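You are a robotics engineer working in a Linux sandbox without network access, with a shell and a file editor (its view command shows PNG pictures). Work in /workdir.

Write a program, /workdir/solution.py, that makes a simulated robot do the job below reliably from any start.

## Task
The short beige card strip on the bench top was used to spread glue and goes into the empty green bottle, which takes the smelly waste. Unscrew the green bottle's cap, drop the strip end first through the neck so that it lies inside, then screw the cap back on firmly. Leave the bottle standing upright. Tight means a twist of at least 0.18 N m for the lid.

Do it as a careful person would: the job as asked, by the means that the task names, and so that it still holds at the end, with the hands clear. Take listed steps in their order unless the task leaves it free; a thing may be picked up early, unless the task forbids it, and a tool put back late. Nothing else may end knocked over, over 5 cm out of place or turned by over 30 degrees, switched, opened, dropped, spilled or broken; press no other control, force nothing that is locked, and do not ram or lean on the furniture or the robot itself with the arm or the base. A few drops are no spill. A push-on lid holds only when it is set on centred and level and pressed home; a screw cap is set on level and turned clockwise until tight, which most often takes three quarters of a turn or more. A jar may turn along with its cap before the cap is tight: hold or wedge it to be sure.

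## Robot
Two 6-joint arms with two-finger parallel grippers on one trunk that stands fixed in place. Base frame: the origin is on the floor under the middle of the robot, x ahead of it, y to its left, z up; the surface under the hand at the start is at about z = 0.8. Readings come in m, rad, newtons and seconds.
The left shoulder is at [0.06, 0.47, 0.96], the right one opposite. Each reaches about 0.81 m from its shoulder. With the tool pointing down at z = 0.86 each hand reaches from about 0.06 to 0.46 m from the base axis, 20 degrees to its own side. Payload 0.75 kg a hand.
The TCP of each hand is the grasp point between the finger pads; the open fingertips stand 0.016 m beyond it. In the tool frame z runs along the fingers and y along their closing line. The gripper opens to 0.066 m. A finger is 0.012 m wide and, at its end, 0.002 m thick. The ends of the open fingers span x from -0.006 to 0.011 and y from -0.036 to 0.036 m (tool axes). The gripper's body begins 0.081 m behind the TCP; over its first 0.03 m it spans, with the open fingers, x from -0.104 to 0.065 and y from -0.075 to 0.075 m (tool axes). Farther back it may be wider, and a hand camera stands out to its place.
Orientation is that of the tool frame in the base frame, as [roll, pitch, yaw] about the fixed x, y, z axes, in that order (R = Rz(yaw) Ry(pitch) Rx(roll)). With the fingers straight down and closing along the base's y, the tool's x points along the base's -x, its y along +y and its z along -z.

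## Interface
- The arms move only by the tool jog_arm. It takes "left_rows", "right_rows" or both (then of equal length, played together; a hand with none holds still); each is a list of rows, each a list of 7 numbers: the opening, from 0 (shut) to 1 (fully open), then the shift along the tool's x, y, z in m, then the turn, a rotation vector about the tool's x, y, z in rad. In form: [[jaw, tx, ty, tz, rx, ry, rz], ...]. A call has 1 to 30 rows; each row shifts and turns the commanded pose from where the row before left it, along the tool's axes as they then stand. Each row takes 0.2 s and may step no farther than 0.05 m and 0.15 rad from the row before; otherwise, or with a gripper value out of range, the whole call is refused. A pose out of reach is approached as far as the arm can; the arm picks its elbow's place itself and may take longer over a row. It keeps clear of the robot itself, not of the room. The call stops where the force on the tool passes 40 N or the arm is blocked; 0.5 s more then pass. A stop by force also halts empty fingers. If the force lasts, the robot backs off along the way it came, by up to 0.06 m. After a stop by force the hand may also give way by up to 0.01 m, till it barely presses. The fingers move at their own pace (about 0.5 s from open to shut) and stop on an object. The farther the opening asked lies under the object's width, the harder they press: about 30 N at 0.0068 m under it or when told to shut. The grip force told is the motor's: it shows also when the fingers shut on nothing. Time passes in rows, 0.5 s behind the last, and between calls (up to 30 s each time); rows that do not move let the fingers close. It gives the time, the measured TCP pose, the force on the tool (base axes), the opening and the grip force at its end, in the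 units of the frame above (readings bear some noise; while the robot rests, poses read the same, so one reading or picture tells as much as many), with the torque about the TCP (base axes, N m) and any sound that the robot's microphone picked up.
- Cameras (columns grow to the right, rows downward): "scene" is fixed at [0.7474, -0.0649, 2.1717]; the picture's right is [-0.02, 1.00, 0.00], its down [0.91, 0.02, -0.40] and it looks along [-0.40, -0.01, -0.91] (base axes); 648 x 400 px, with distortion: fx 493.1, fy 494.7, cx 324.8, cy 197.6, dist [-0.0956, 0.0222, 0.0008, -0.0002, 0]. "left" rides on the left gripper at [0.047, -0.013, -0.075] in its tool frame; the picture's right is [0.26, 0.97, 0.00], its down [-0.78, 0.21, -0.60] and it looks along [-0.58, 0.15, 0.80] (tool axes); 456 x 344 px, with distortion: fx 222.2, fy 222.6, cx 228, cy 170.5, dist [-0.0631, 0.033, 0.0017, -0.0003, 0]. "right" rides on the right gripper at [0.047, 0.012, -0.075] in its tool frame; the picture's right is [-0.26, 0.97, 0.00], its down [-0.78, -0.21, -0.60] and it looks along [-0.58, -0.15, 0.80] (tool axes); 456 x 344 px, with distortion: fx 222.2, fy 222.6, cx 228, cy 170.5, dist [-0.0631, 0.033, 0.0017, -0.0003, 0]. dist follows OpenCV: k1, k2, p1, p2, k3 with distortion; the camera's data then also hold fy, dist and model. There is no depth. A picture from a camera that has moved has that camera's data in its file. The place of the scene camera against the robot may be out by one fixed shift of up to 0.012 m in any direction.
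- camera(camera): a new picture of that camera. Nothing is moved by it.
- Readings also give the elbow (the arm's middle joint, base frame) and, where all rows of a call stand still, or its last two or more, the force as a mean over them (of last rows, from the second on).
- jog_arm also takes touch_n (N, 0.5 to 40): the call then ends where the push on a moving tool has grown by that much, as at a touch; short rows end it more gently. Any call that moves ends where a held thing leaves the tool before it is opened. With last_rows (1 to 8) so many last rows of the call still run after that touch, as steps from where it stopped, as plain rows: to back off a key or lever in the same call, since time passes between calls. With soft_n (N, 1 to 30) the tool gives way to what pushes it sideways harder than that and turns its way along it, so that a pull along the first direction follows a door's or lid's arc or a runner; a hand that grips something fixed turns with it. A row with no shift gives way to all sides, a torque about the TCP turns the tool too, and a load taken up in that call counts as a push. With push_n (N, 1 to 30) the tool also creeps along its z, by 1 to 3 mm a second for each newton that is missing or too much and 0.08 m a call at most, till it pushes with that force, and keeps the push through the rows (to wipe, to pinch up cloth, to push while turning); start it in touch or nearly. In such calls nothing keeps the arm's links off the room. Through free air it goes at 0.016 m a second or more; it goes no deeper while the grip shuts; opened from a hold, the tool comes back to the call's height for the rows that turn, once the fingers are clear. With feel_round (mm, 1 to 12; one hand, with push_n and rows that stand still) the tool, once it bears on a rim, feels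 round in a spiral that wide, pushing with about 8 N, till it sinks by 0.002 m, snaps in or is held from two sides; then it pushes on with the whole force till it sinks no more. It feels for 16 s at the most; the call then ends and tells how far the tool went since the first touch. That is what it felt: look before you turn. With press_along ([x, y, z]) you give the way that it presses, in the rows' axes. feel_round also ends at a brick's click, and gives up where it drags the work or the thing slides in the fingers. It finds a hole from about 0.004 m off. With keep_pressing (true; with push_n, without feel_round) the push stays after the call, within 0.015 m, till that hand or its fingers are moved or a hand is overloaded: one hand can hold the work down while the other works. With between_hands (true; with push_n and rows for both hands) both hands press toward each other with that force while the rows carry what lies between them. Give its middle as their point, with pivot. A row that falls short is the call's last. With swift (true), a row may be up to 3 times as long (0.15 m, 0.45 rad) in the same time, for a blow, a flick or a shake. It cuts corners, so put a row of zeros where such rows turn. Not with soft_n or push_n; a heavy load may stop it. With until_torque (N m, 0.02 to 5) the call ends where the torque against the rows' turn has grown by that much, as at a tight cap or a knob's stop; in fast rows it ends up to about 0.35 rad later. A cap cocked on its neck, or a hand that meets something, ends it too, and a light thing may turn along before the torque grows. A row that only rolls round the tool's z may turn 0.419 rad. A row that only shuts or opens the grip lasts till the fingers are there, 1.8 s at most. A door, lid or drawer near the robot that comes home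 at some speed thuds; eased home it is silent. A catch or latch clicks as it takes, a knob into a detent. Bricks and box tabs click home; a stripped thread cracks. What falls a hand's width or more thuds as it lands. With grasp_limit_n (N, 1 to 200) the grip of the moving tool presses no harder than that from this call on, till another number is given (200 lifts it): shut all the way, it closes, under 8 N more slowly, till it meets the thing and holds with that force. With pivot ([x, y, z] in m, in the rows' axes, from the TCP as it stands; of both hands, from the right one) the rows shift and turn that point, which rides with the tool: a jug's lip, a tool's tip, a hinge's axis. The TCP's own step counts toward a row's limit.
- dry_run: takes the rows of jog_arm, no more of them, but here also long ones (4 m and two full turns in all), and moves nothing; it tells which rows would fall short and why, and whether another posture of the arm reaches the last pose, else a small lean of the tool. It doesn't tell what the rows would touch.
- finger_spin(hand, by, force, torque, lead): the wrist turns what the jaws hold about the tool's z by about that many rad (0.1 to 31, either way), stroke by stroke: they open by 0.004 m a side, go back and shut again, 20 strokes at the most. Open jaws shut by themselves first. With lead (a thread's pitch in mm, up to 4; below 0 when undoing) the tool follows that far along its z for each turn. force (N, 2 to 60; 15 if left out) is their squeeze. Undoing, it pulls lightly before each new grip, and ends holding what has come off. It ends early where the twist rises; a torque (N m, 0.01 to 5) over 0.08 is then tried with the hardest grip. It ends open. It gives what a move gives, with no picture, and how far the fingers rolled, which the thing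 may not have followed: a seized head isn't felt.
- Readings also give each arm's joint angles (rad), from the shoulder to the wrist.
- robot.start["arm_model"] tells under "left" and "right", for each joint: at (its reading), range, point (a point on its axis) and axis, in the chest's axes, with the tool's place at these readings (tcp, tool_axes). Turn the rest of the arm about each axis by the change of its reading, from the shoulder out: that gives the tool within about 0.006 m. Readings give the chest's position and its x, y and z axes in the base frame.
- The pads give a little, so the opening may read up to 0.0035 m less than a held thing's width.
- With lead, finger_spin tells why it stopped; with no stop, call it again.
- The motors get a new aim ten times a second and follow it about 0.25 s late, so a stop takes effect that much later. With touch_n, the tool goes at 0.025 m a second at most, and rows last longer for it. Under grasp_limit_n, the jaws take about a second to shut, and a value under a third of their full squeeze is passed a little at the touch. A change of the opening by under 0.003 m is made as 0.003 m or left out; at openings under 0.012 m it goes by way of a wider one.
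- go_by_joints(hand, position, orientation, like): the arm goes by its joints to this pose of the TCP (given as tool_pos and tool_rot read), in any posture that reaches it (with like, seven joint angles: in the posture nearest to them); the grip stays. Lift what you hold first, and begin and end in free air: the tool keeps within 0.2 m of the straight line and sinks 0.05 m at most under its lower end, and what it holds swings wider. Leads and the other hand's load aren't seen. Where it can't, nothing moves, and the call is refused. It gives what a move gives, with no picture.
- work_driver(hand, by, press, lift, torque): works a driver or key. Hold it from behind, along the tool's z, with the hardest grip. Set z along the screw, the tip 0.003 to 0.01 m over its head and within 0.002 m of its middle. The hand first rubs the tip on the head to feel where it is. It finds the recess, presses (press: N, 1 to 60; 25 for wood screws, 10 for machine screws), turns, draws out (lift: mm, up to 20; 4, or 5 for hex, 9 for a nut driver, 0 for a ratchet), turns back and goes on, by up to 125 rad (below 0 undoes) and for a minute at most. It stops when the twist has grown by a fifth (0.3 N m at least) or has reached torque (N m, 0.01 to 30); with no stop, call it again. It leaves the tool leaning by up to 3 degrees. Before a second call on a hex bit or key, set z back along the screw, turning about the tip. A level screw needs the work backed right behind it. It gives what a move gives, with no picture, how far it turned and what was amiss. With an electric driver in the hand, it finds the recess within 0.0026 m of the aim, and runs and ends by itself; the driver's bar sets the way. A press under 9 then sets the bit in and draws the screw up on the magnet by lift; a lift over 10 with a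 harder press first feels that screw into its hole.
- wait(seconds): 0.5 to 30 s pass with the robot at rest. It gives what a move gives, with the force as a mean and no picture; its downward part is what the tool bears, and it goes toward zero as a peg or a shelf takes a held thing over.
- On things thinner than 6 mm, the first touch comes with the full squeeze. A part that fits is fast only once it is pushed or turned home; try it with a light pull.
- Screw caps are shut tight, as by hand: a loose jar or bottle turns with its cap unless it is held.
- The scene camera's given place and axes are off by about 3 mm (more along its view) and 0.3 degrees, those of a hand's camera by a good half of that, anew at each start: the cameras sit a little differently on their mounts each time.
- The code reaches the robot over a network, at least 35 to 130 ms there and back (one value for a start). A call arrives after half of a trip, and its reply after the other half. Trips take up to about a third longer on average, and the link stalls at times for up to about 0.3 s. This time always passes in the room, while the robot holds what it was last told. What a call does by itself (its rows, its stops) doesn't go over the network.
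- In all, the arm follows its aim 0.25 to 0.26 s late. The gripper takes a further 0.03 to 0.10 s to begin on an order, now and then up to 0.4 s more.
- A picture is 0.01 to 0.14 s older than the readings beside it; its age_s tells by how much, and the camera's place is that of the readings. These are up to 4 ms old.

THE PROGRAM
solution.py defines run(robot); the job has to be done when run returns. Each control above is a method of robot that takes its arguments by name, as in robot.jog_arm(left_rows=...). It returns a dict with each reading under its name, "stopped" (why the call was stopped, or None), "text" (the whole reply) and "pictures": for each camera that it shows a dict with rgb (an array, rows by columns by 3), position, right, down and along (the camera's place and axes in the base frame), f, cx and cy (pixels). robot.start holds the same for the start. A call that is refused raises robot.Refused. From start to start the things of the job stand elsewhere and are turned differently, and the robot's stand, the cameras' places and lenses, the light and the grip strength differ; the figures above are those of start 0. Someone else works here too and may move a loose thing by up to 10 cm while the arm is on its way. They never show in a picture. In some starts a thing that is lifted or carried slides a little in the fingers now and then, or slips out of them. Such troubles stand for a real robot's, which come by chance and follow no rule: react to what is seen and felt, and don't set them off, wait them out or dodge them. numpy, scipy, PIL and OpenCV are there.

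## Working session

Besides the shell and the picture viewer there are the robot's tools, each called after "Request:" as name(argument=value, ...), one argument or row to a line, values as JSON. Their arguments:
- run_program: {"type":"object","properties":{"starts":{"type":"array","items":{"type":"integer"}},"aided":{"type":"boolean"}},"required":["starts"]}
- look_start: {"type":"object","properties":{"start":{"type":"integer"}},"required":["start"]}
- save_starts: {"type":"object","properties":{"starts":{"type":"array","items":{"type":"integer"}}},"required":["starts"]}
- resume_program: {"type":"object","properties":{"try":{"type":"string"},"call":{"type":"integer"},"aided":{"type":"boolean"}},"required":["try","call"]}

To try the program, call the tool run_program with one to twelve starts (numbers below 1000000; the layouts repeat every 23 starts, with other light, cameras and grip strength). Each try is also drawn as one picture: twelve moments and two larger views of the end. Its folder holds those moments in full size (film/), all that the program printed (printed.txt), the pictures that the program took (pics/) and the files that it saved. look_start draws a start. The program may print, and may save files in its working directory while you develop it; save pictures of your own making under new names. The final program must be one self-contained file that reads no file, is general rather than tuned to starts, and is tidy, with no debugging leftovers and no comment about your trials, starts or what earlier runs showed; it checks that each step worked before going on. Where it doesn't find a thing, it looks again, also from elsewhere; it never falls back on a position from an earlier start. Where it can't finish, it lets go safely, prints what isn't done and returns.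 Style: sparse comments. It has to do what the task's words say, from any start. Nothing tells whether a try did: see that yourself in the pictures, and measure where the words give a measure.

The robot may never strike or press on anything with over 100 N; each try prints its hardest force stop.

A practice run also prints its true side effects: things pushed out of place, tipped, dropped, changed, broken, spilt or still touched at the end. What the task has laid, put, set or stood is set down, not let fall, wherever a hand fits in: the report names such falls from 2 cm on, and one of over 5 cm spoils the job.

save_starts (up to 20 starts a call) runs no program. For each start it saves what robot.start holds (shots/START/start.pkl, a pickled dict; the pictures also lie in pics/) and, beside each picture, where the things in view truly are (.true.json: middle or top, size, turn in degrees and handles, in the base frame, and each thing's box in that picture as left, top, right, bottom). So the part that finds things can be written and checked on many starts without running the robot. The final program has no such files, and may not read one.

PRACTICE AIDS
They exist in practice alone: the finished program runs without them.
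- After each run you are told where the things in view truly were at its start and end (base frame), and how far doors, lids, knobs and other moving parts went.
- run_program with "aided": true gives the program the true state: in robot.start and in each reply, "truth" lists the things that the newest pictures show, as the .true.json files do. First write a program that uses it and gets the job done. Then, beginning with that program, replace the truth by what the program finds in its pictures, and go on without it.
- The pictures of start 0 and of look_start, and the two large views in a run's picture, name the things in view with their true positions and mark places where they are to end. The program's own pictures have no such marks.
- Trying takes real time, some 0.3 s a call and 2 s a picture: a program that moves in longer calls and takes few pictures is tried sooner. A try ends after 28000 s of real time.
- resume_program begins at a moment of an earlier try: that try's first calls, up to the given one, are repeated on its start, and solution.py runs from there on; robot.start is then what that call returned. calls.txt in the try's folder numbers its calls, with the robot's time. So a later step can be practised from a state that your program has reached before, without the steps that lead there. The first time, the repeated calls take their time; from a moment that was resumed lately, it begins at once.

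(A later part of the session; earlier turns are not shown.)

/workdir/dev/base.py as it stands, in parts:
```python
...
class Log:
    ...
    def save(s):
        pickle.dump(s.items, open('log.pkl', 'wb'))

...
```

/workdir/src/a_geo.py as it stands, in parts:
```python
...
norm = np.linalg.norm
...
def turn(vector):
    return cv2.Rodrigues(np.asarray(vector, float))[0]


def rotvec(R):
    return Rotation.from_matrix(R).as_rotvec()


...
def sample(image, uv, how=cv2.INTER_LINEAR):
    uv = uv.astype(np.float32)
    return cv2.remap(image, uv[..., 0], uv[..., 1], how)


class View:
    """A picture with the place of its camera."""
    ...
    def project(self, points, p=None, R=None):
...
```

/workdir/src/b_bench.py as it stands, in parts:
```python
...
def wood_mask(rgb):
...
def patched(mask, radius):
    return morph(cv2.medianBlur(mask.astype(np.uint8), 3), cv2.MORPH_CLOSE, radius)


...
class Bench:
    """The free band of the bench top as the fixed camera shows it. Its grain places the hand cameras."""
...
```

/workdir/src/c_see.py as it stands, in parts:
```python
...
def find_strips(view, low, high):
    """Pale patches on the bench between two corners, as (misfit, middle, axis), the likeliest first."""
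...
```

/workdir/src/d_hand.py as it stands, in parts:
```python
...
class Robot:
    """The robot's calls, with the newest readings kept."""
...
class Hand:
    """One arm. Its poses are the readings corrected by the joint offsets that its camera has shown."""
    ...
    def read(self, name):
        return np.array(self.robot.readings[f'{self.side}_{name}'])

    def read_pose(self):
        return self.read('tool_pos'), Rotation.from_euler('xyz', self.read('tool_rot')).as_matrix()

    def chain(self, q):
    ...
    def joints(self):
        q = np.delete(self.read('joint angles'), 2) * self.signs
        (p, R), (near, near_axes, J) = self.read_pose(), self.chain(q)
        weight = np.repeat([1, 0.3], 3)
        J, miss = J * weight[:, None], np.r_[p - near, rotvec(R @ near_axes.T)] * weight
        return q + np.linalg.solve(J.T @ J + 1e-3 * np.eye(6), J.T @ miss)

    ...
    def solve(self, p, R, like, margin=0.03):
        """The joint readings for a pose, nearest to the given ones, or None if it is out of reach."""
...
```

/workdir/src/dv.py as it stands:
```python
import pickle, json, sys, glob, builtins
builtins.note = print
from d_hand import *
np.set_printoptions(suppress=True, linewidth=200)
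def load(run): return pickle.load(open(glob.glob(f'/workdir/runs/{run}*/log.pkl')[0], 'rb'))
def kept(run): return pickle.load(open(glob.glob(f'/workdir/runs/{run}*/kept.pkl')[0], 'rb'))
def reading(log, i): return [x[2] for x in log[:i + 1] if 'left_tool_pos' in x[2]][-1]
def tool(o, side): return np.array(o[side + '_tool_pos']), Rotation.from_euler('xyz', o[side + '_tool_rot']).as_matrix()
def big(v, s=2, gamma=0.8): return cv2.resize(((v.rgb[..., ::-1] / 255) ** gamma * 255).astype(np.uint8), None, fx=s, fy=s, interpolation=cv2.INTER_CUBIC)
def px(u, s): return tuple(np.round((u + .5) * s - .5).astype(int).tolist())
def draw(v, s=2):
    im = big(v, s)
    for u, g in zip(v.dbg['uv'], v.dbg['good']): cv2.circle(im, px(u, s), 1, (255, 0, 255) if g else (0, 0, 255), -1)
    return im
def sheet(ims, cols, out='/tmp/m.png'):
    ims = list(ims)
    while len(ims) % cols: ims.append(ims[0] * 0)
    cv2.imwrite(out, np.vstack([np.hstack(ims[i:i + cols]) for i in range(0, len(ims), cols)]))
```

View /workdir/start0/pics/000_scene.png

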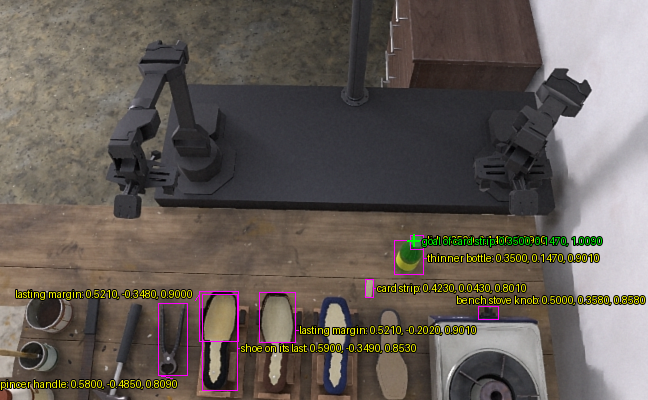

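```bash
cd /workdir && python3 - <<'E'
import json,numpy as np
for i in range(23):
    t={x['name']:x for x in json.load(open(f'shots/{i}/pics/000_scene.true.json'))['things']}
    b=t.get('thinner bottle'); s=t.get('card strip')
    if not b or not s: print(i,'missing',bool(b),bool(s)); continue
    B=np.array(b['centre'][:2]); S=np.array(s['centre'][:2])
    r=np.array([.06,-.47]); l=np.array([.06,.47])
    hd=np.degrees(np.arctan2(*(S-r)[::-1])); hl=np.degrees(np.arctan2(*(S-l)[::-1]))
    sh=[x['centre'][0] for x in t.values() if x['name']=='shoe on its last']
    print(i,B,'R%.2f L%.2f'%(np.linalg.norm(B-r),np.linalg.norm(B-l)),'strip',S,s['yaw'],'R%.2f L%.2f'%(np.linalg.norm(S-r),np.linalg.norm(S-l)),'off R %.0f L %.0f'%((s['yaw']-hd+90)%180-90,(s['yaw']-hl+90)%180-90),'d%.2f'%np.linalg.norm(B-S),sh)
E
cat runs/008_start19/out.txt | cut -c1-200 | head -5; ls runs/011_start20 runs/006_start0; cat dev/e5.py | head -80
```

```text
0 [0.35  0.147] R0.68 L0.43 strip [0.423 0.043] 174.0 R0.63 L0.56 off R -61 L 44 d0.13 [0.59]
1 [0.467 0.112] R0.71 L0.54 strip [ 0.48  -0.053] 123.0 R0.59 L0.67 off R 78 L -6 d0.17 []
2 [0.389 0.198] R0.74 L0.43 strip [0.425 0.103] 63.0 R0.68 L0.52 off R 5 L -72 d0.10 []
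3 [0.312 0.097] R0.62 L0.45 strip [0.301 0.003] -118.0 R0.53 L0.53 off R -1 L -55 d0.09 []
4 [0.25  0.159] R0.66 L0.36 strip [0.381 0.07 ] -86.0 R0.63 L0.51 off R 35 L -35 d0.16 [0.59]
5 [0.388 0.281] R0.82 L0.38 strip [0.359 0.108] 101.0 R0.65 L0.47 off R 38 L -29 d0.18 []
6 [0.302 0.038] R0.56 L0.50 strip [ 0.447 -0.084] -80.0 R0.55 L0.68 off R 55 L -25 d0.19 []
7 [0.363 0.266] R0.80 L0.37 strip [ 0.411 -0.094] -109.0 R0.51 L0.66 off R 24 L -51 d0.36 []
8 [0.353 0.153] R0.69 L0.43 strip [0.47  0.105] 108.0 R0.71 L0.55 off R 53 L -30 d0.13 []
9 [0.403 0.086] R0.65 L0.51 strip [0.401 0.004] 164.0 R0.58 L0.58 off R -70 L 38 d0.08 []
10 [0.361 0.089] R0.63 L0.49 strip [ 0.406 -0.13 ] -106.0 R0.49 L0.69 off R 30 L -46 d0.22 [0.59]
11 [0.479 0.224] R0.81 L0.49 strip [ 0.432 -0.058] 158.0 R0.56 L0.65 off R -70 L 33 d0.29 []
12 [0.416 0.278] R0.83 L0.40 strip [ 0.345 -0.037] 88.0 R0.52 L0.58 off R 31 L -31 d0.32 []
13 [0.464 0.296] R0.87 L0.44 strip [ 0.472 -0.073] -43.0 R0.57 L0.68 off R -87 L 10 d0.37 []
14 [0.464 0.057] R0.66 L0.58 strip [ 0.453 -0.122] -49.0 R0.52 L0.71 off R 89 L 7 d0.18 []
15 [0.348 0.21 ] R0.74 L0.39 strip [ 0.461 -0.115] -105.0 R0.54 L0.71 off R 33 L -49 d0.34 []
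16 [0.441 0.25 ] R0.81 L0.44 strip [ 0.366 -0.08 ] -92.0 R0.50 L0.63 off R 36 L -31 d0.34 []
17 [0.402 0.26 ] R0.81 L0.40 strip [0.436 0.084] 111.0 R0.67 L0.54 off R 55 L -23 d0.18 []
18 [0.39  0.116] R0.67 L0.48 strip [ 0.492 -0.026] -97.0 R0.62 L0.66 off R 37 L -48 d0.17 []
19 [0.421 0.093] R0.67 L0.52 strip [ 0.378 -0.14 ] 89.0 R0.46 L0.69 off R 43 L -29 d0.24 []
20 [0.471 0.146] R0.74 L0.52 strip [ 0.502 -0.016] -27.0 R0.63 L0.66 off R -73 L 21 d0.16 []
21 [0.453 0.206] R0.78 L0.47 strip [0.459 0.11 ] 124.0 R0.70 L0.54 off R 69 L -14 d0.10 []
22 [0.468 0.12 ] R0.72 L0.54 strip [0.37  0.045] 90.0 R0.60 L0.53 off R 31 L -36 d0.12 []
0.22800000000000006 0.5340000000000004
r t4 [ 0.2801 -0.1239  1.05  ] err [-0.4 -2.4 -3.7] [-0.5  0.3 -0. ] F [-7.2, -12.0, -5.1] gap 0.0659 
right level 0.89 innov [ 5.  -8.8  3.5] [-3.7 -0.6  4.6] chi 4 [ 0.2  0.   0.  -2.5  2.6 -4.4] [1.7 1.  2.1]
r t9 [ 0.3284 -0.0479  1.    ] err [ 1.  -0.1 -0.5] [-0.2  0.4 -0.1] F [1.1, 1.5, 5.9] gap 0.0659 
right level 0.92 innov [-2.3 -1.4 -1.3] [0.4 0.1 0.2] chi 3 [ 0.8  0.1  0.2 -2.5  2.4 -3.8] [ 4.1 -2.2  2.9]
runs/006_start0:
calls.txt
film
film.png
log.pkl
out.txt
pics
printed.txt
solution.py

runs/011_start20:
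calls.txt
film
film.png
kept.pkl
log.pkl
out.txt
pics
printed.txt
solution.py
def see_bottle(H, near, tilt=0.02, c=None):
    c = c or H.look(); hid = finger_mask(c, *H.pose(), H.get('finger_gap'))
    f, sc = spot_bottle(c, near, 0.012, hidden=hid)
    p, R, q, n = fit_model(c, bottle_outline, near, np.eye(3), [.02, .02, .003, tilt, tilt, 1e-4], hidden=hid)
    print('  bottle', f.round(4), round(sc, 2), p.round(4), (p + TOP * R[:, 2]).round(4), np.degrees(logr(R)).round(1), round(q, 2), n)
    return p, R
def main(r):
    S = Cam(r.start['pictures']['scene']); B = Bench(S); print(B.front, B.back)
    foot, _ = spot_bottle(S)
    foot = fit_model(S, bottle_outline, foot, np.eye(3), [.01, .01, 1e-4, 1e-4, 1e-4, 1e-4], (4, 2, 2))[0]
    L, H = Hand(r, 'left'), Hand(r, 'right')
    az = np.arctan2(foot[1] + 0.47, foot[0] - 0.06); u = np.array([np.cos(az), np.sin(az), 0])
    H.jog(foot + 0.25 * UP - 0.25 * u, tool_R(az, 0.0)); H.level(B)
    H.jog(foot + 0.20 * UP - 0.16 * u, tool_R(az, 0.5)); foot, _ = see_bottle(H, foot, c=H.level(B))
    H.jog(foot + 0.14 * UP - 0.14 * u, tool_R(az, 1.0)); see_bottle(H, foot)
    Rg = tool_R(az, 1.42)
    H.goto(foot + 0.09 * UP - 0.12 * u, Rg, 0.003); foot, Rb = see_bottle(H, foot)
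    for d in (0.08, 0.055):
        H.goto(foot + (0.085 * UP - d * u), Rg, 0.002); foot, Rb = see_bottle(H, foot)
    H.jog(foot + (0.085 * UP + 0.003 * u), Rg, step=0.01); H.look(); show(r, 'thinner bottle')
    H.grip(0.0, still=6); H.look(); show(r, 'thinner bottle')
    az = np.arctan2(foot[1] - 0.47, foot[0] - 0.06); Rt = tool_R(az, 0)
    L.jog(foot + 0.3 * UP, Rt); foot, Rb = see_bottle(L, foot, 0.001, L.level(B))
    L.twist(2.8); Rt = tool_R(az, 0, 2.8)
    L.goto(foot + 0.24 * UP, Rt, 0.002); foot, Rb = see_bottle(L, foot, 0.001, L.level(B))
    L.goto(foot + 0.209 * UP, Rt, 0.0015); see_bottle(L, foot, 0.001)
    L.grip(0.0, still=6); L.look(); show(r, 'thinner bottle', 'lid')
    for k in range(4):
        L.twist(-1.4, 0.0007); L.look(); show(r, 'thinner bottle', 'lid'); print(H.pose()[0].round(4))
    for k in range(3):
        L.jog(L.pose()[0] + 0.006 * UP, step=0.002); L.look(); show(r, 'thinner bottle', 'lid'); print(H.pose()[0].round(4))
    r.camera(camera='scene')
    p, R = L.pose(); seat = p - 0.017 * UP
    for dz in (0.02, 0.045):
        L.jog(p + dz * UP, R); L.look()
    L.twist(-0.1)
    L.jog(p + 0.03 * UP, tool_R(az, 0, -2.0)); L.look()
    u = np.array([np.cos(az), np.sin(az), 0])
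    L.jog(p + 0.03 * UP - 0.03 * u, tool_R(az, 0, 0.0)); L.look(); H.look()
    L.jog(p + 0.0 * UP - 0.06 * u, tool_R(az, 0.3, 0.0)); L.look()
    L.jog(p + 0.03 * UP, tool_R(az, 0, 0.0))
    R = tool_R(az, 0, -2.8)
    L.jog(p + 0.02 * UP, R); L.look()
    L.goto(p, R); L.look(); show(r, 'thinner bottle', 'lid')
    print('====')
    Z = [0.0] + [0.0] * 6
    def rep(o):
        print(o['text'].split('left_tool_pos')[0][:600], L.pose()[0].round(4), L.get('wrist_force'), L.get('torque')); L.look(); show(r, 'thinner bottle', 'lid')
    rep(r.jog_arm(left_rows=[[0, 0, 0, 0.002, 0, 0, 0]] * 3))
    rep(r.jog_arm(left_rows=[Z] * 10, push_n=8, feel_round=5))
    for k in range(5):
        rep(L.twist(1.1, 0, turn=0.2, push_n=5, until_torque=0.3))
        print(H.pose()[0].round(4), H.get('torque'))
    print(r.last['text'])
REPLAY = ('009_start19', 67)
```

```bash
cd /workdir && cat > /tmp/t2.py <<'E'
import sys; sys.path.insert(0,'/workdir/src')
from dv import *
class F: pass
rows=[]
for run in ('014','011','009','007_start10','007_start12','007_start15','007_start9'):
    log=load(run); f=F(); f.start=log[0][2]; r=Robot(f)
    for side in ('left','right'):
        H=Hand(r,side); r.readings=f.start; p,R=H.read_pose(); q=H.joints(); p,R,_=H.chain(q+H.SAG); p=p+H.read_pose()[0]-H.chain(q)[0]
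        for name,k,out in log[1:]:
            if name!='jog_arm': continue
            if side+'_rows' not in k: continue
            if out['stopped'] or 'push_n' in k: break
            for row in k[side+'_rows']:
                p=p+R@row[1:4]; R=R@turn(row[4:7])
            r.readings=out; q=H.joints(); a,A=H.read_pose(); J=H.chain(q)[2]
            dq=np.linalg.solve(J,np.r_[p-a,rotvec(R@A.T)]); tau=-J.T@np.r_[H.read('wrist_force'),H.read('torque')]
            rows.append(np.r_[q,dq,tau]); print(run,side[0],q.round(1),(dq*1e3).round(1),tau.round(2))
np.save('/tmp/rows.npy',rows)
E
python3 /tmp/t2.py | head -90
```

```text
014 l [-0.1 -0.5  1.8  0.   1.8 -0.1] [  4.8 -21.9  -0.3  -1.    2.2   3.5] [0.13 0.02 4.08 0.1  1.81 0.05]
014 r [ 0.1 -0.5  1.8 -0.   1.8  0.1] [  0.  -29.9   7.2   4.6  -4.4  -1.7] [ 0.44 -0.32  3.66  0.46  1.96  0.06]
014 r [ 1.   0.4  1.  -0.1  1.6  0.7] [  7.6 -12.7  -0.1  -7.7  -9.7   3.7] [ 0.84 -1.89 -5.86  0.1  -4.59  0.08]
014 r [ 1.   0.5  1.4 -0.2  1.   0.8] [  2.1 -11.1  10.5  -7.1 -10.2   5.8] [ 0.03  2.85  2.45  0.15  0.54 -0.04]
014 r [ 1.   0.5  1.4 -0.2  1.   0.8] [  2.1 -13.    8.2  -3.9 -11.    6.2] [ 0.49  2.16  1.16  0.16 -0.06 -0.05]
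014 r [ 1.1  0.8  1.2 -0.7  0.9  1.4] [  4.   -9.6 -10.   -4.3   4.6   3. ] [ 2.87 -0.82 -4.9  -0.65 -3.58 -0.06]
014 r [ 1.   0.9  1.  -0.7  0.9  1.3] [ -0.2 -11.9  -6.3  -7.2  -1.5  -0.1] [ 0.51  0.2  -2.26 -0.29 -2.32 -0.03]
014 r [ 1.   0.9  1.  -0.7  0.9  1.3] [  0.9  -8.2   9.4 -15.1 -10.   10.5] [ 0.44  4.    0.62  0.24 -1.48 -0.07]
014 r [ 1.   0.9  1.  -0.7  0.9  1.3] [ -0.7  -5.1  11.8 -12.1 -16.3  12.6] [ 1.5   3.32 -2.4  -0.08 -3.87  0.01]
014 r [ 1.   0.9  1.  -0.7  0.9  1.3] [ -0.5  -8.8  12.  -10.5 -12.8   8.5] [-0.87  5.02  2.24  0.43 -0.37 -0.02]
014 r [ 1.   0.9  1.  -0.7  0.9  1.3] [ 0.3 -9.4 10.  -2.7 -2.4  8.6] [-0.93  4.32  2.03  0.36 -0.01  0.02]
014 r [ 1.   0.9  1.  -0.7  0.9  1.3] [  0.2 -56.1   7.1  -6.6  -2.5   7.1] [ 0.5  -4.17 -3.02 -0.59 -0.71  0.04]
014 r [ 1.2  0.5  1.8 -0.9  0.8  1.8] [  5.6 -49.8   6.   -2.6   1.8   3.8] [-1.35 -1.65  3.59  0.5   2.51 -0.08]
014 r [ 1.2  0.5  1.8 -1.   0.7  1.9] [ 7.2 -5.2  4.5 -5.   0.1  6.8] [ 0.17  3.14  2.36  0.58 -0.2  -0.08]
014 r [ 1.2  0.6  1.8 -1.   0.7  1.9] [ 6.2 -4.7  4.2 -2.9 -1.6  5.3] [ 0.34  3.43  1.76  0.45 -0.64 -0.09]
014 r [ 1.2  0.6  1.8 -1.   0.7  1.9] [ 4.6  1.2  3.3 -0.2 -5.6  6.6] [ 0.36  4.61  1.17  0.42 -1.29  0.01]
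014 r [ 1.2  0.6  1.8 -1.   0.7  1.9] [ 4.9 -2.9  2.1  5.1 -1.3  1.5] [ 0.    4.83  2.74  0.71 -0.41 -0.04]
014 r [ 1.2  0.6  1.8 -1.   0.7  1.9] [ 4.4 -3.3  3.7  3.  -7.4  3.4] [ 0.62 -0.23 -0.71 -0.08 -0.16  0.02]
014 r [ 1.2  0.5  1.8 -0.9  0.8  1.7] [  5.1 -46.6  -8.   -4.8   5.1   0.6] [ 0.14 -4.59 -2.6  -0.7   0.49  0.04]
014 r [ 1.2  0.5  1.8 -0.9  0.8  1.7] [  3.8 -47.4  -4.3  -6.6   4.5   2.4] [-0.82 -2.56  0.71 -0.2   1.43 -0.07]
014 r [ 0.9  0.3  1.7 -0.   1.1  0. ] [ 1.  -7.7 -9.   0.9  3.1  0.5] [ 0.14 -0.74 -4.87  0.03 -2.84 -0.02]
014 r [ 0.9  0.5  1.4 -0.   1.1  1. ] [  5.1  -8.7 -10.2   2.1   5.4   4.4] [ 0.28 -1.07 -5.16  0.18 -3.32  0.07]
014 r [ 0.9  0.5  1.4 -0.   1.2  1. ] [  5.3 -11.3  -1.9   0.3  -5.    5.4] [ 0.36 -1.26 -5.15  0.21 -3.13  0.05]
014 r [ 1.   0.6  1.5 -0.   1.1  1. ] [ 4.3 -9.   6.9 -5.1 -5.9  1.7] [ 0.31  2.5   2.05  0.02  0.27 -0.04]
014 r [ 1.   0.6  1.5 -0.   1.   1. ] [  3.4  -4.8   8.9  -5.4 -14.6   2.3] [ 0.04  4.53  1.96  0.05 -0.7   0.01]
014 r [ 1.   0.6  1.5 -0.   1.   1. ] [  3.2   1.8   8.3  -5.9 -18.3   2.5] [-0.64  7.3   3.99 -0.15 -0.48 -0.02]
014 r [ 1.   0.6  1.5 -0.   1.   1. ] [  3.3  -1.9   7.3  -5.8 -13.7   2.5] [-0.12  6.26  3.05  0.   -0.57 -0.03]
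014 r [ 1.   0.6  1.5 -0.   1.   1. ] [ 3.2  1.8  0.4 -0.6 -9.9 -0.4] [ 0.18  7.17  3.73  0.04 -0.59 -0.03]
014 r [ 0.9  0.6  1.5 -0.   1.1  1. ] [  3.8 -51.2  -2.9  -2.2  -1.1   0.5] [-0.11 -3.59 -2.04  0.07  0.15  0.05]
014 r [ 0.9  0.4  1.  -0.   1.7  1. ] [  4.4  -9.2 -16.   -0.7  11.5   2.7] [ 0.26 -2.44 -5.7   0.18 -3.75  0.01]
014 r [ 1.2  0.5  1.4 -1.8  0.6 -1. ] [  7.4  -9.7   0.2  -1.6  -0.2 -17.4] [ 0.24  2.99  2.51  0.42 -0.42 -0.19]
014 r [ 1.2  0.5  1.4 -1.9  0.6 -1.1] [ 5.5 -9.   0.7 -1.7  1.2 -6.4] [ 0.56  2.49  1.4   0.26 -0.76 -0.01]
014 r [ 1.2  0.7  1.2 -1.8  0.5 -1.2] [  2.5  -6.3 -18.9  12.2   5.2 -19.7] [ 0.73  3.55 -0.75 -0.34 -1.66 -0.11]
014 r [ 1.1  0.9  0.7 -1.5  0.5 -1.6] [  0.2 -15.2  -2.5 -12.   -1.8   8.2] [ 2.02  4.19  0.29  0.16 -2.28  0.08]
014 r [ 1.2  0.5  1.4 -1.9  0.6 -1.1] [  7.7 -57.9  13.1 -11.6  11.8  10. ] [-2.04 -4.44  1.31  0.35  2.37 -0.08]
014 r [ 0.9  0.5  1.  -0.1  1.6 -0.1] [  0.9 -55.7  -1.5   4.2   1.7   9.8] [-0.39 -3.31 -0.41 -0.16  1.61  0.02]
014 r [ 0.9  0.5  0.9 -0.   1.7  0. ] [  1.8 -52.3  -6.7   0.7   0.1   9.9] [-0.41 -3.4  -1.68 -0.07  0.55  0.05]
014 r [ 0.9  0.6  1.4 -0.   1.1  0. ] [ 0.2 -8.1  5.6  0.  -6.2  1.1] [-0.42  2.2   1.54  0.04  0.05  0.09]
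014 r [ 0.9  0.6  1.4 -0.   1.1  0. ] [ 0.9 -7.3  4.5 -1.1 -8.9  2.3] [-0.08 -1.35 -3.17 -0.09 -1.61 -0.01]
014 r [ 0.9  0.5  1.  -0.   1.7  0. ] [  4.1 -12.5 -11.8  -0.5   4.3   5.5] [ 0.05 -2.45 -5.08  0.1  -3.26  0.01]
011 l [-0.1 -0.5  1.8  0.   1.8 -0.1] [  4.8 -21.9  -0.3  -1.    2.2   3.5] [0.13 0.02 4.08 0.1  1.81 0.05]
011 r [ 0.1 -0.5  1.8 -0.   1.8  0.1] [  0.  -29.9   7.2   4.6  -4.4  -1.7] [ 0.44 -0.32  3.66  0.46  1.96  0.06]
011 r [ 1.   0.4  1.  -0.1  1.6  0.7] [  7.6 -12.7  -0.1  -7.7  -9.7   3.7] [ 0.84 -1.89 -5.86  0.1  -4.59  0.08]
011 r [ 1.   0.5  1.4 -0.2  1.   0.8] [  2.1 -11.1  10.5  -7.1 -10.2   5.8] [ 0.03  2.85  2.45  0.15  0.54 -0.04]
011 r [ 1.   0.5  1.4 -0.2  1.   0.8] [  2.1 -12.1   9.1  -1.8  -9.1   2.6] [ 0.41  2.62  1.93  0.25  0.21 -0.02]
011 r [ 1.   0.6  1.6 -1.1  0.5  1.6] [  6.   -7.9   5.  -11.2  -1.3   5.6] [-0.72  3.32  2.73  0.33  0.3  -0.15]
011 r [ 1.   0.8  1.3 -1.   0.5  1.4] [ -1.5  -7.4 -14.9   8.3   5.7 -12.6] [ 1.01  0.44 -3.82 -0.44 -2.05  0.11]
011 r [ 1.   0.8  1.3 -1.   0.5  1.4] [ -0.5  -8.9 -12.4   6.    6.   -8.9] [ 1.36  0.99 -3.45 -0.36 -2.13  0.08]
009 l [-0.8  0.7  0.4  0.   2.1 -0. ] [  2.6 -15.7  16.6  -4.8 -18.4   4.9] [ 0.38 -0.23 -1.68  0.07 -2.56  0.05]
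009 l [-0.8  0.7  0.4 -0.   2.   2.8] [  0.3 -24.6  18.4   2.3  -9.6   4.9] [ 0.33  0.65  0.11  0.06 -0.39  0.09]
009 l [-0.8  0.7  0.6  0.1  1.9  2.8] [-1.2 -8.5  1.8  4.6 -2.8  6.8] [ 0.02  2.3   1.78  0.07  0.48 -0.02]
009 l [-0.8  0.7  0.6  0.1  1.9  2.8] [  5.3  -6.2 -12.8  -4.    1.2   8. ] [-0.39 -2.65 -5.29 -0.1  -5.12  0.08]
009 l [-0.8  0.7  0.8  0.1  1.7  2.9] [  4.3 -57.4  26.1  -2.5 -19.2   7. ] [ 0.27  2.63  6.72 -0.16  5.54  0.04]
009 l [-0.8  0.6  0.8  0.1  1.7  2.9] [  3.  -50.6  13.5   5.6 -10.3   4.7] [1.16 2.08 6.41 0.29 5.4  0.04]
009 l [-0.8  0.6  0.8  0.1  1.7  2.9] [  2.9 -43.9   2.7   5.6  -6.3   4.8] [ 0.56 -1.78 -2.66  0.33 -1.5   0.01]
009 l [-0.8  0.6  0.8  0.1  1.7  1.5] [  4.3 -43.4   3.    6.7  -4.3 -11.1] [ 0.93 -0.11  0.02  0.3   0.22 -0.07]
009 l [-0.8  0.6  0.8  0.1  1.7  0.1] [  3.4 -41.1   1.3   5.4  -4.8  -6.1] [ 0.53 -4.68 -3.7   0.38 -0.99 -0.03]
009 l [-0.8  0.6  0.8  0.1  1.7 -1.3] [  1.4 -40.    1.3   4.6  -4.9 -10.8] [-0.05 -6.19 -6.73  0.2  -3.2  -0.07]
009 l [-0.8  0.6  0.8  0.1  1.7 -2.7] [  0.7 -40.    6.5   3.   -3.9  -6.2] [ 0.1  -1.86 -1.21  0.15 -0.02 -0.08]
009 l [-0.8  0.6  0.8  0.1  1.7 -2.7] [  0.9  -4.2 -14.9   0.9   8.3   0.6] [-0.46 -3.04 -6.18  0.11 -4.69 -0.08]
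009 l [-0.8  0.6  0.7  0.1  1.8 -2.7] [  0.9  -7.9 -11.8   0.6   8.8   1.2] [ 0.1  -2.89 -5.53  0.27 -4.2  -0.03]
009 l [-0.8  0.7  0.7  0.1  1.8 -2.7] [  1.6 -15.    0.4  -2.1   3.5  -0.4] [-0.37 -2.81 -5.35  0.09 -4.24  0.  ]
009 l [-0.8  0.7  0.5  0.1  1.9 -2.7] [  0.5 -12.9  -1.   -1.3   0.6   1.9] [-0.05 -3.11 -5.49  0.04 -4.97  0.03]
009 l [-0.8  0.7  0.5  0.1  1.9 -2.8] [ -0.9 -59.5  23.6  -4.7  -8.2  -1.5] [ 0.22  2.    5.65 -0.11  5.98  0.04]
009 l [-0.8  0.7  0.5  0.1  1.9 -2.9] [ -0.3 -55.4  17.5  -1.3  -8.   -0.7] [ 0.08  2.56  6.   -0.02  5.85 -0.02]
009 l [-0.8  0.8  0.3  0.1  2.1 -1.9] [  2.3 -20.3  19.7  -6.2  -5.8   0.7] [ 0.03  0.49 -0.38 -0.1  -1.06  0.11]
009 l [-0.8  0.5  0.8  0.1  1.8  0.1] [ -2.2 -49.1   8.6   1.1  -3.8   3.3] [-0.11  1.89  6.06 -0.05  5.03  0.05]
009 l [-0.8  0.2  1.5  0.1  1.2  0.1] [ -2.2 -46.7  13.1  -1.1  -8.7   0.6] [-0.03  0.25  5.12 -0.01  3.38  0.04]
009 l [-0.8  0.8  0.3  0.1  2.1  0. ] [  0.4 -40.   59.   -1.8 -21.6  -1. ] [-0.57  0.32 -0.63 -0.26 -1.36  0.03]
009 l [-0.8  0.7  0.5  0.1  2.  -2.7] [  2.6 -62.5  30.2  -2.7 -13.9  -6.3] [ 0.67  2.19  5.36  0.1   5.76 -0.04]
009 l [-0.8  0.7  0.6  0.1  1.8 -2.7] [ -5.2 -55.9  16.9   1.8  -8.   -8.1] [-0.39  2.76  6.54 -0.2   5.9  -0.05]
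009 l [-0.8  0.7  0.6  0.1  1.8 -2.8] [ -2.6 -57.4  21.5  -0.7 -12.6  -2.4] [-0.09 -1.51  0.69 -0.14  1.8   0.01]
009 l [-0.8  0.7  0.6  0.1  1.8 -2.7] [  1.6 -52.8  13.8   0.6  -5.3   1. ] [0.65 1.92 6.01 0.18 5.8  0.01]
009 l [-0.8  0.7  0.6  0.1  1.9 -2.7] [  1.1 -24.   19.3  -3.7  -8.7   0.7] [-0.3  -3.3  -6.1   0.11 -5.13 -0.  ]
009 l [-0.8  0.7  0.7  0.1  1.8 -2.7] [ -0.3 -57.4  22.    2.7  -9.5  -0. ] [ 0.43  2.26  6.07  0.09  5.58 -0.02]
009 r [ 1.   0.2  1.4 -0.   1.6 -0. ] [  4.6   0.  -18.5  -2.3  -1.5  -0.7] [ 0.22 -1.23 -4.66  0.13 -3.14 -0.06]
009 r [1.  0.2 1.6 0.  0.8 0.1] [  8.1  -5.6   1.8  -3.2 -11.2   7.2] [0.02 2.54 2.4  0.07 0.55 0.07]
009 r [ 1.   0.2  2.   0.1 -0.2 -0. ] [  0.8  -6.8   5.6   7.9 -15.2  -6.3] [-0.3   3.09  3.19 -0.03  1.03 -0.07]
009 r [ 1.   0.6  2.1  0.1 -1.   0.1] [ 3.2 -6.6 -6.5  4.2 -8.  -5. ] [0.15 2.96 0.08 0.04 0.83 0.08]
009 r [ 1.   0.6  2.1  0.1 -1.   0.1] [  3.1 -37.2   7.9   8.2  -7.1  -6.9] [-0.65 -3.85  0.07  0.17 -1.35 -0.02]
009 r [ 1.   0.6  1.9  0.1 -0.9  0.1] [  0.3 -10.8  -4.2  -3.3  -4.3  -1.2] [ 0.89  2.56 -0.89 -0.22  1.13  0.01]
009 r [ 1.   0.6  1.9  0.  -0.9  0.1] [  3.  -44.1  -0.1   1.2  -7.1  -3.7] [ 0.47 -4.44 -2.33 -0.21 -1.31 -0.06]
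009 r [ 1.   0.6  1.9  0.  -0.9  0.1] [  0.8 -46.    2.5   8.2  -9.5  -8. ] [-0.64 -5.9  -2.21  0.07 -1.8  -0.04]
009 r [ 1.   0.7  1.8  0.1 -0.8  0.1] [  0.9 -11.4  -6.5  -3.1   2.8   0.2] [ 0.59  3.33 -0.48 -0.09  1.35  0.06]
009 r [ 1.   0.7  1.8  0.  -0.8  0.1] [  0.2 -12.3  -5.5   1.3   2.8  -2.1] [-0.49  3.   -0.86  0.02  1.12 -0.04]
009 r [ 1.   0.8  1.6  0.1 -0.7  0.1] [  5.9 -13.   -8.9   8.    1.3  -8. ] [ 0.41  2.81 -1.18 -0.02  1.05  0.07]
009 r [ 1.   0.8  1.6  0.1 -0.7  0.1] [  4.6 -13.2  -6.    1.3  -3.6  -6.4] [ 0.69  2.69  0.23 -0.02  0.9   0.12]
007_start10 l [-0.4 -0.2  1.7 -0.2  1.6  1. ] [  0.7 -29.    2.9  -2.7  -1.4  -0.4] [-0.26  0.07  4.85  0.49  3.13  0.06]
007_start10 l [-0.5  0.   1.5 -0.5  1.7 -1.1] [-3.5 -3.9  7.8 -6.5 -3.1 -2. ] [-0.34  1.83  2.03  0.32 -0.04 -0.02]
007_start10 l [-0.6 -0.3  1.7 -0.   1.6  0.5] [ -0.7 -30.4   5.8   5.4  -2.2  -0.6] [0.29 0.26 4.77 0.26 2.61 0.05]
```

```bash
cd /workdir && cat > /tmp/t3.py <<'E'
import sys; sys.path.insert(0,'/workdir/src')
from dv import *
ims=[]
for i in range(23):
    s=pickle.load(open(f'/workdir/shots/{i}/start.pkl','rb')); v=View(s['pictures']['scene']); B=Bench(v)
    T=json.load(open(f'/workdir/shots/{i}/pics/000_scene.true.json'))['things']
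    toe=[min(c[0] for c in t['corners']) for t in T if t['name']=='lasting margin']
    st=[t for t in T if t['name']=='card strip'][0]
    o=find_strips(v,(B.front,-0.4),(B.back+0.05,0.5))
    d=o[0][1]-st['centre']
    print(i,round(B.front,3),round(B.back,3),toe[:1],d.round(3), 'back-toe %.3f'%(B.back-d[0]-toe[0]) if toe else '')
    if i in (1,8,18,21):
        im=sample(v.rgb,v.project(B.points))[...,::-1].astype(np.uint8).copy()
        w=sample(wood_mask(v.rgb).astype(np.uint8),v.project(B.points),0)>0
        a=im.copy(); a[~patched(w,1)]=(a[~patched(w,1)]*0.4+[150,0,0]).astype(np.uint8); a[int((B.back-0.16)/0.002)]=(0,0,255)
        ims+= [im[:260],a[:260]]
sheet(ims,2)
E
python3 /tmp/t3.py
```

```text
0 0.184 0.468 [0.472] [-0.008  0.007 -0.001] back-toe 0.004
1 0.23 0.514 [0.522] [-0.007  0.006 -0.001] back-toe -0.001
2 0.244 0.528 [0.522] [ 0.005 -0.003 -0.001] back-toe 0.001
3 0.232 0.536 [0.522] [-0.007 -0.001 -0.001] back-toe 0.021
4 0.194 0.494 [0.472] [ 0.003  0.004 -0.001] back-toe 0.019
5 0.25 0.554 [0.522] [ 0.011  0.005 -0.001] back-toe 0.021
6 0.254 0.49 [0.472] [ 0.002 -0.005 -0.001] back-toe 0.016
7 0.232 0.418 [0.522] [-0.005  0.007 -0.001] back-toe -0.099
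8 0.238 0.542 [0.522] [ 0.     0.    -0.001] back-toe 0.020
9 0.242 0.544 [0.522] [ 0.002 -0.002 -0.001] back-toe 0.020
10 0.194 0.472 [0.472] [ 0.004  0.002 -0.001] back-toe -0.004
11 0.23 0.522 [0.522] [-0.008  0.006 -0.001] back-toe 0.008
12 0.23 0.538 [0.522] [-0.006 -0.002 -0.001] back-toe 0.022
13 0.246 0.532 [0.522] [ 0.007  0.001 -0.001] back-toe 0.003
14 0.242 0.512 [0.522] [ 0.003  0.012 -0.001] back-toe -0.013
15 0.236 0.534 [0.522] [-0.002  0.005 -0.001] back-toe 0.014
16 0.236 0.523 [0.522] [-0.     0.004 -0.001] back-toe 0.002
17 0.24 0.534 [0.522] [ 0.001 -0.004 -0.001] back-toe 0.012
18 0.242 0.552 [0.522] [ 0.009  0.001 -0.001] back-toe 0.021
19 0.228 0.534 [0.522] [-0.005 -0.005 -0.001] back-toe 0.017
20 0.242 0.536 [0.522] [ 0.002  0.003 -0.001] back-toe 0.012
21 0.234 0.508 [0.522] [-0.005  0.01  -0.001] back-toe -0.009
22 0.24 0.536 [0.522] [ 0.    -0.002 -0.001] back-toe 0.014
```

View /tmp/m.png

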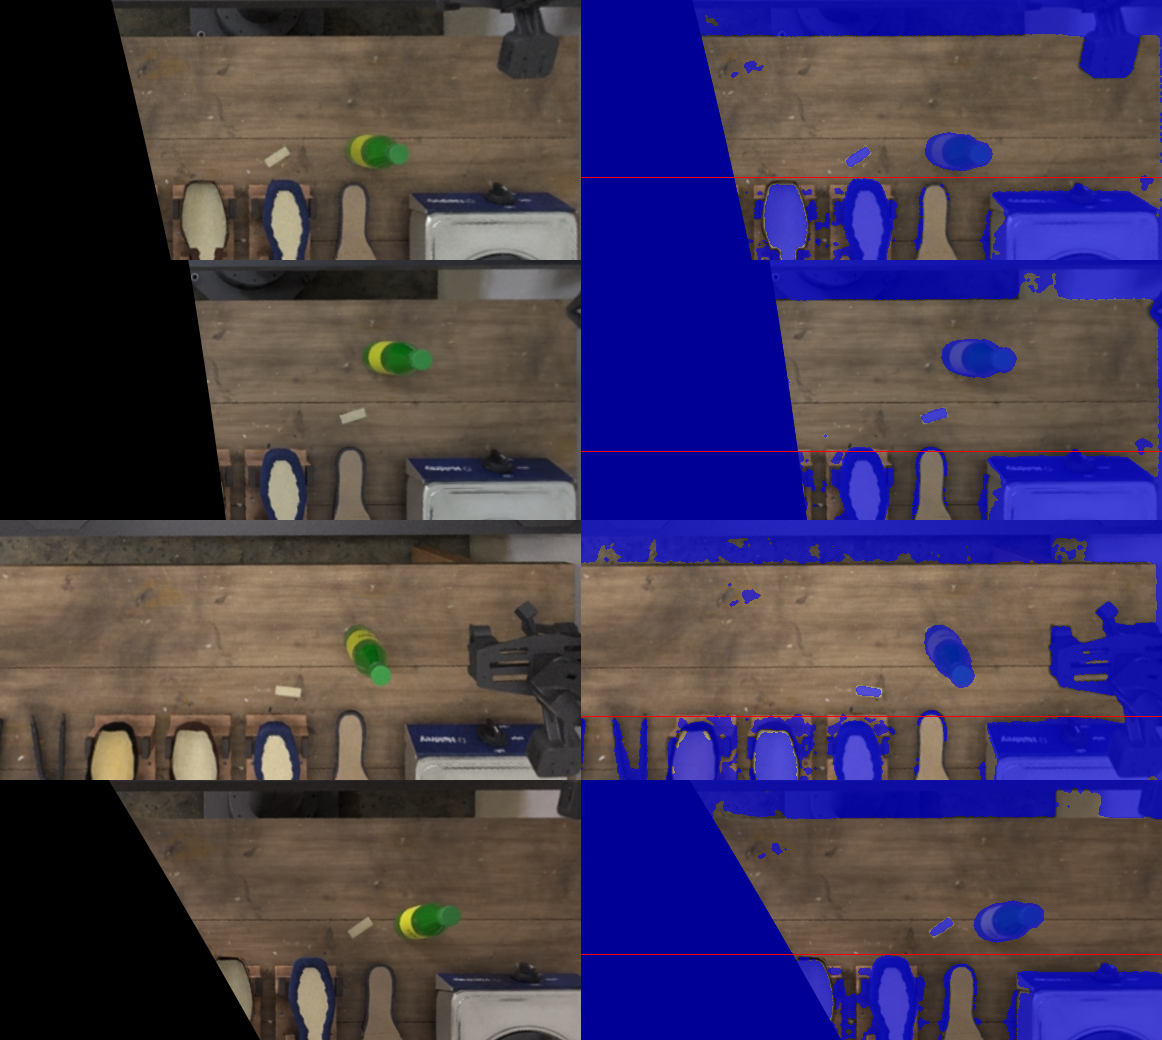

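```bash
cd /workdir && cat > /tmp/t4.py <<'E'
import sys; sys.path.insert(0,'/workdir/src')
from dv import *
log=load('014'); ims=[]
for i in (16,18,20,22,27,50):
    v=View(log[i][2]['pictures']['right']); ims.append(big(v,3)[330:900,400:1000])
sheet(ims,3)
E
python3 /tmp/t4.py
```

```text
(no output)
```

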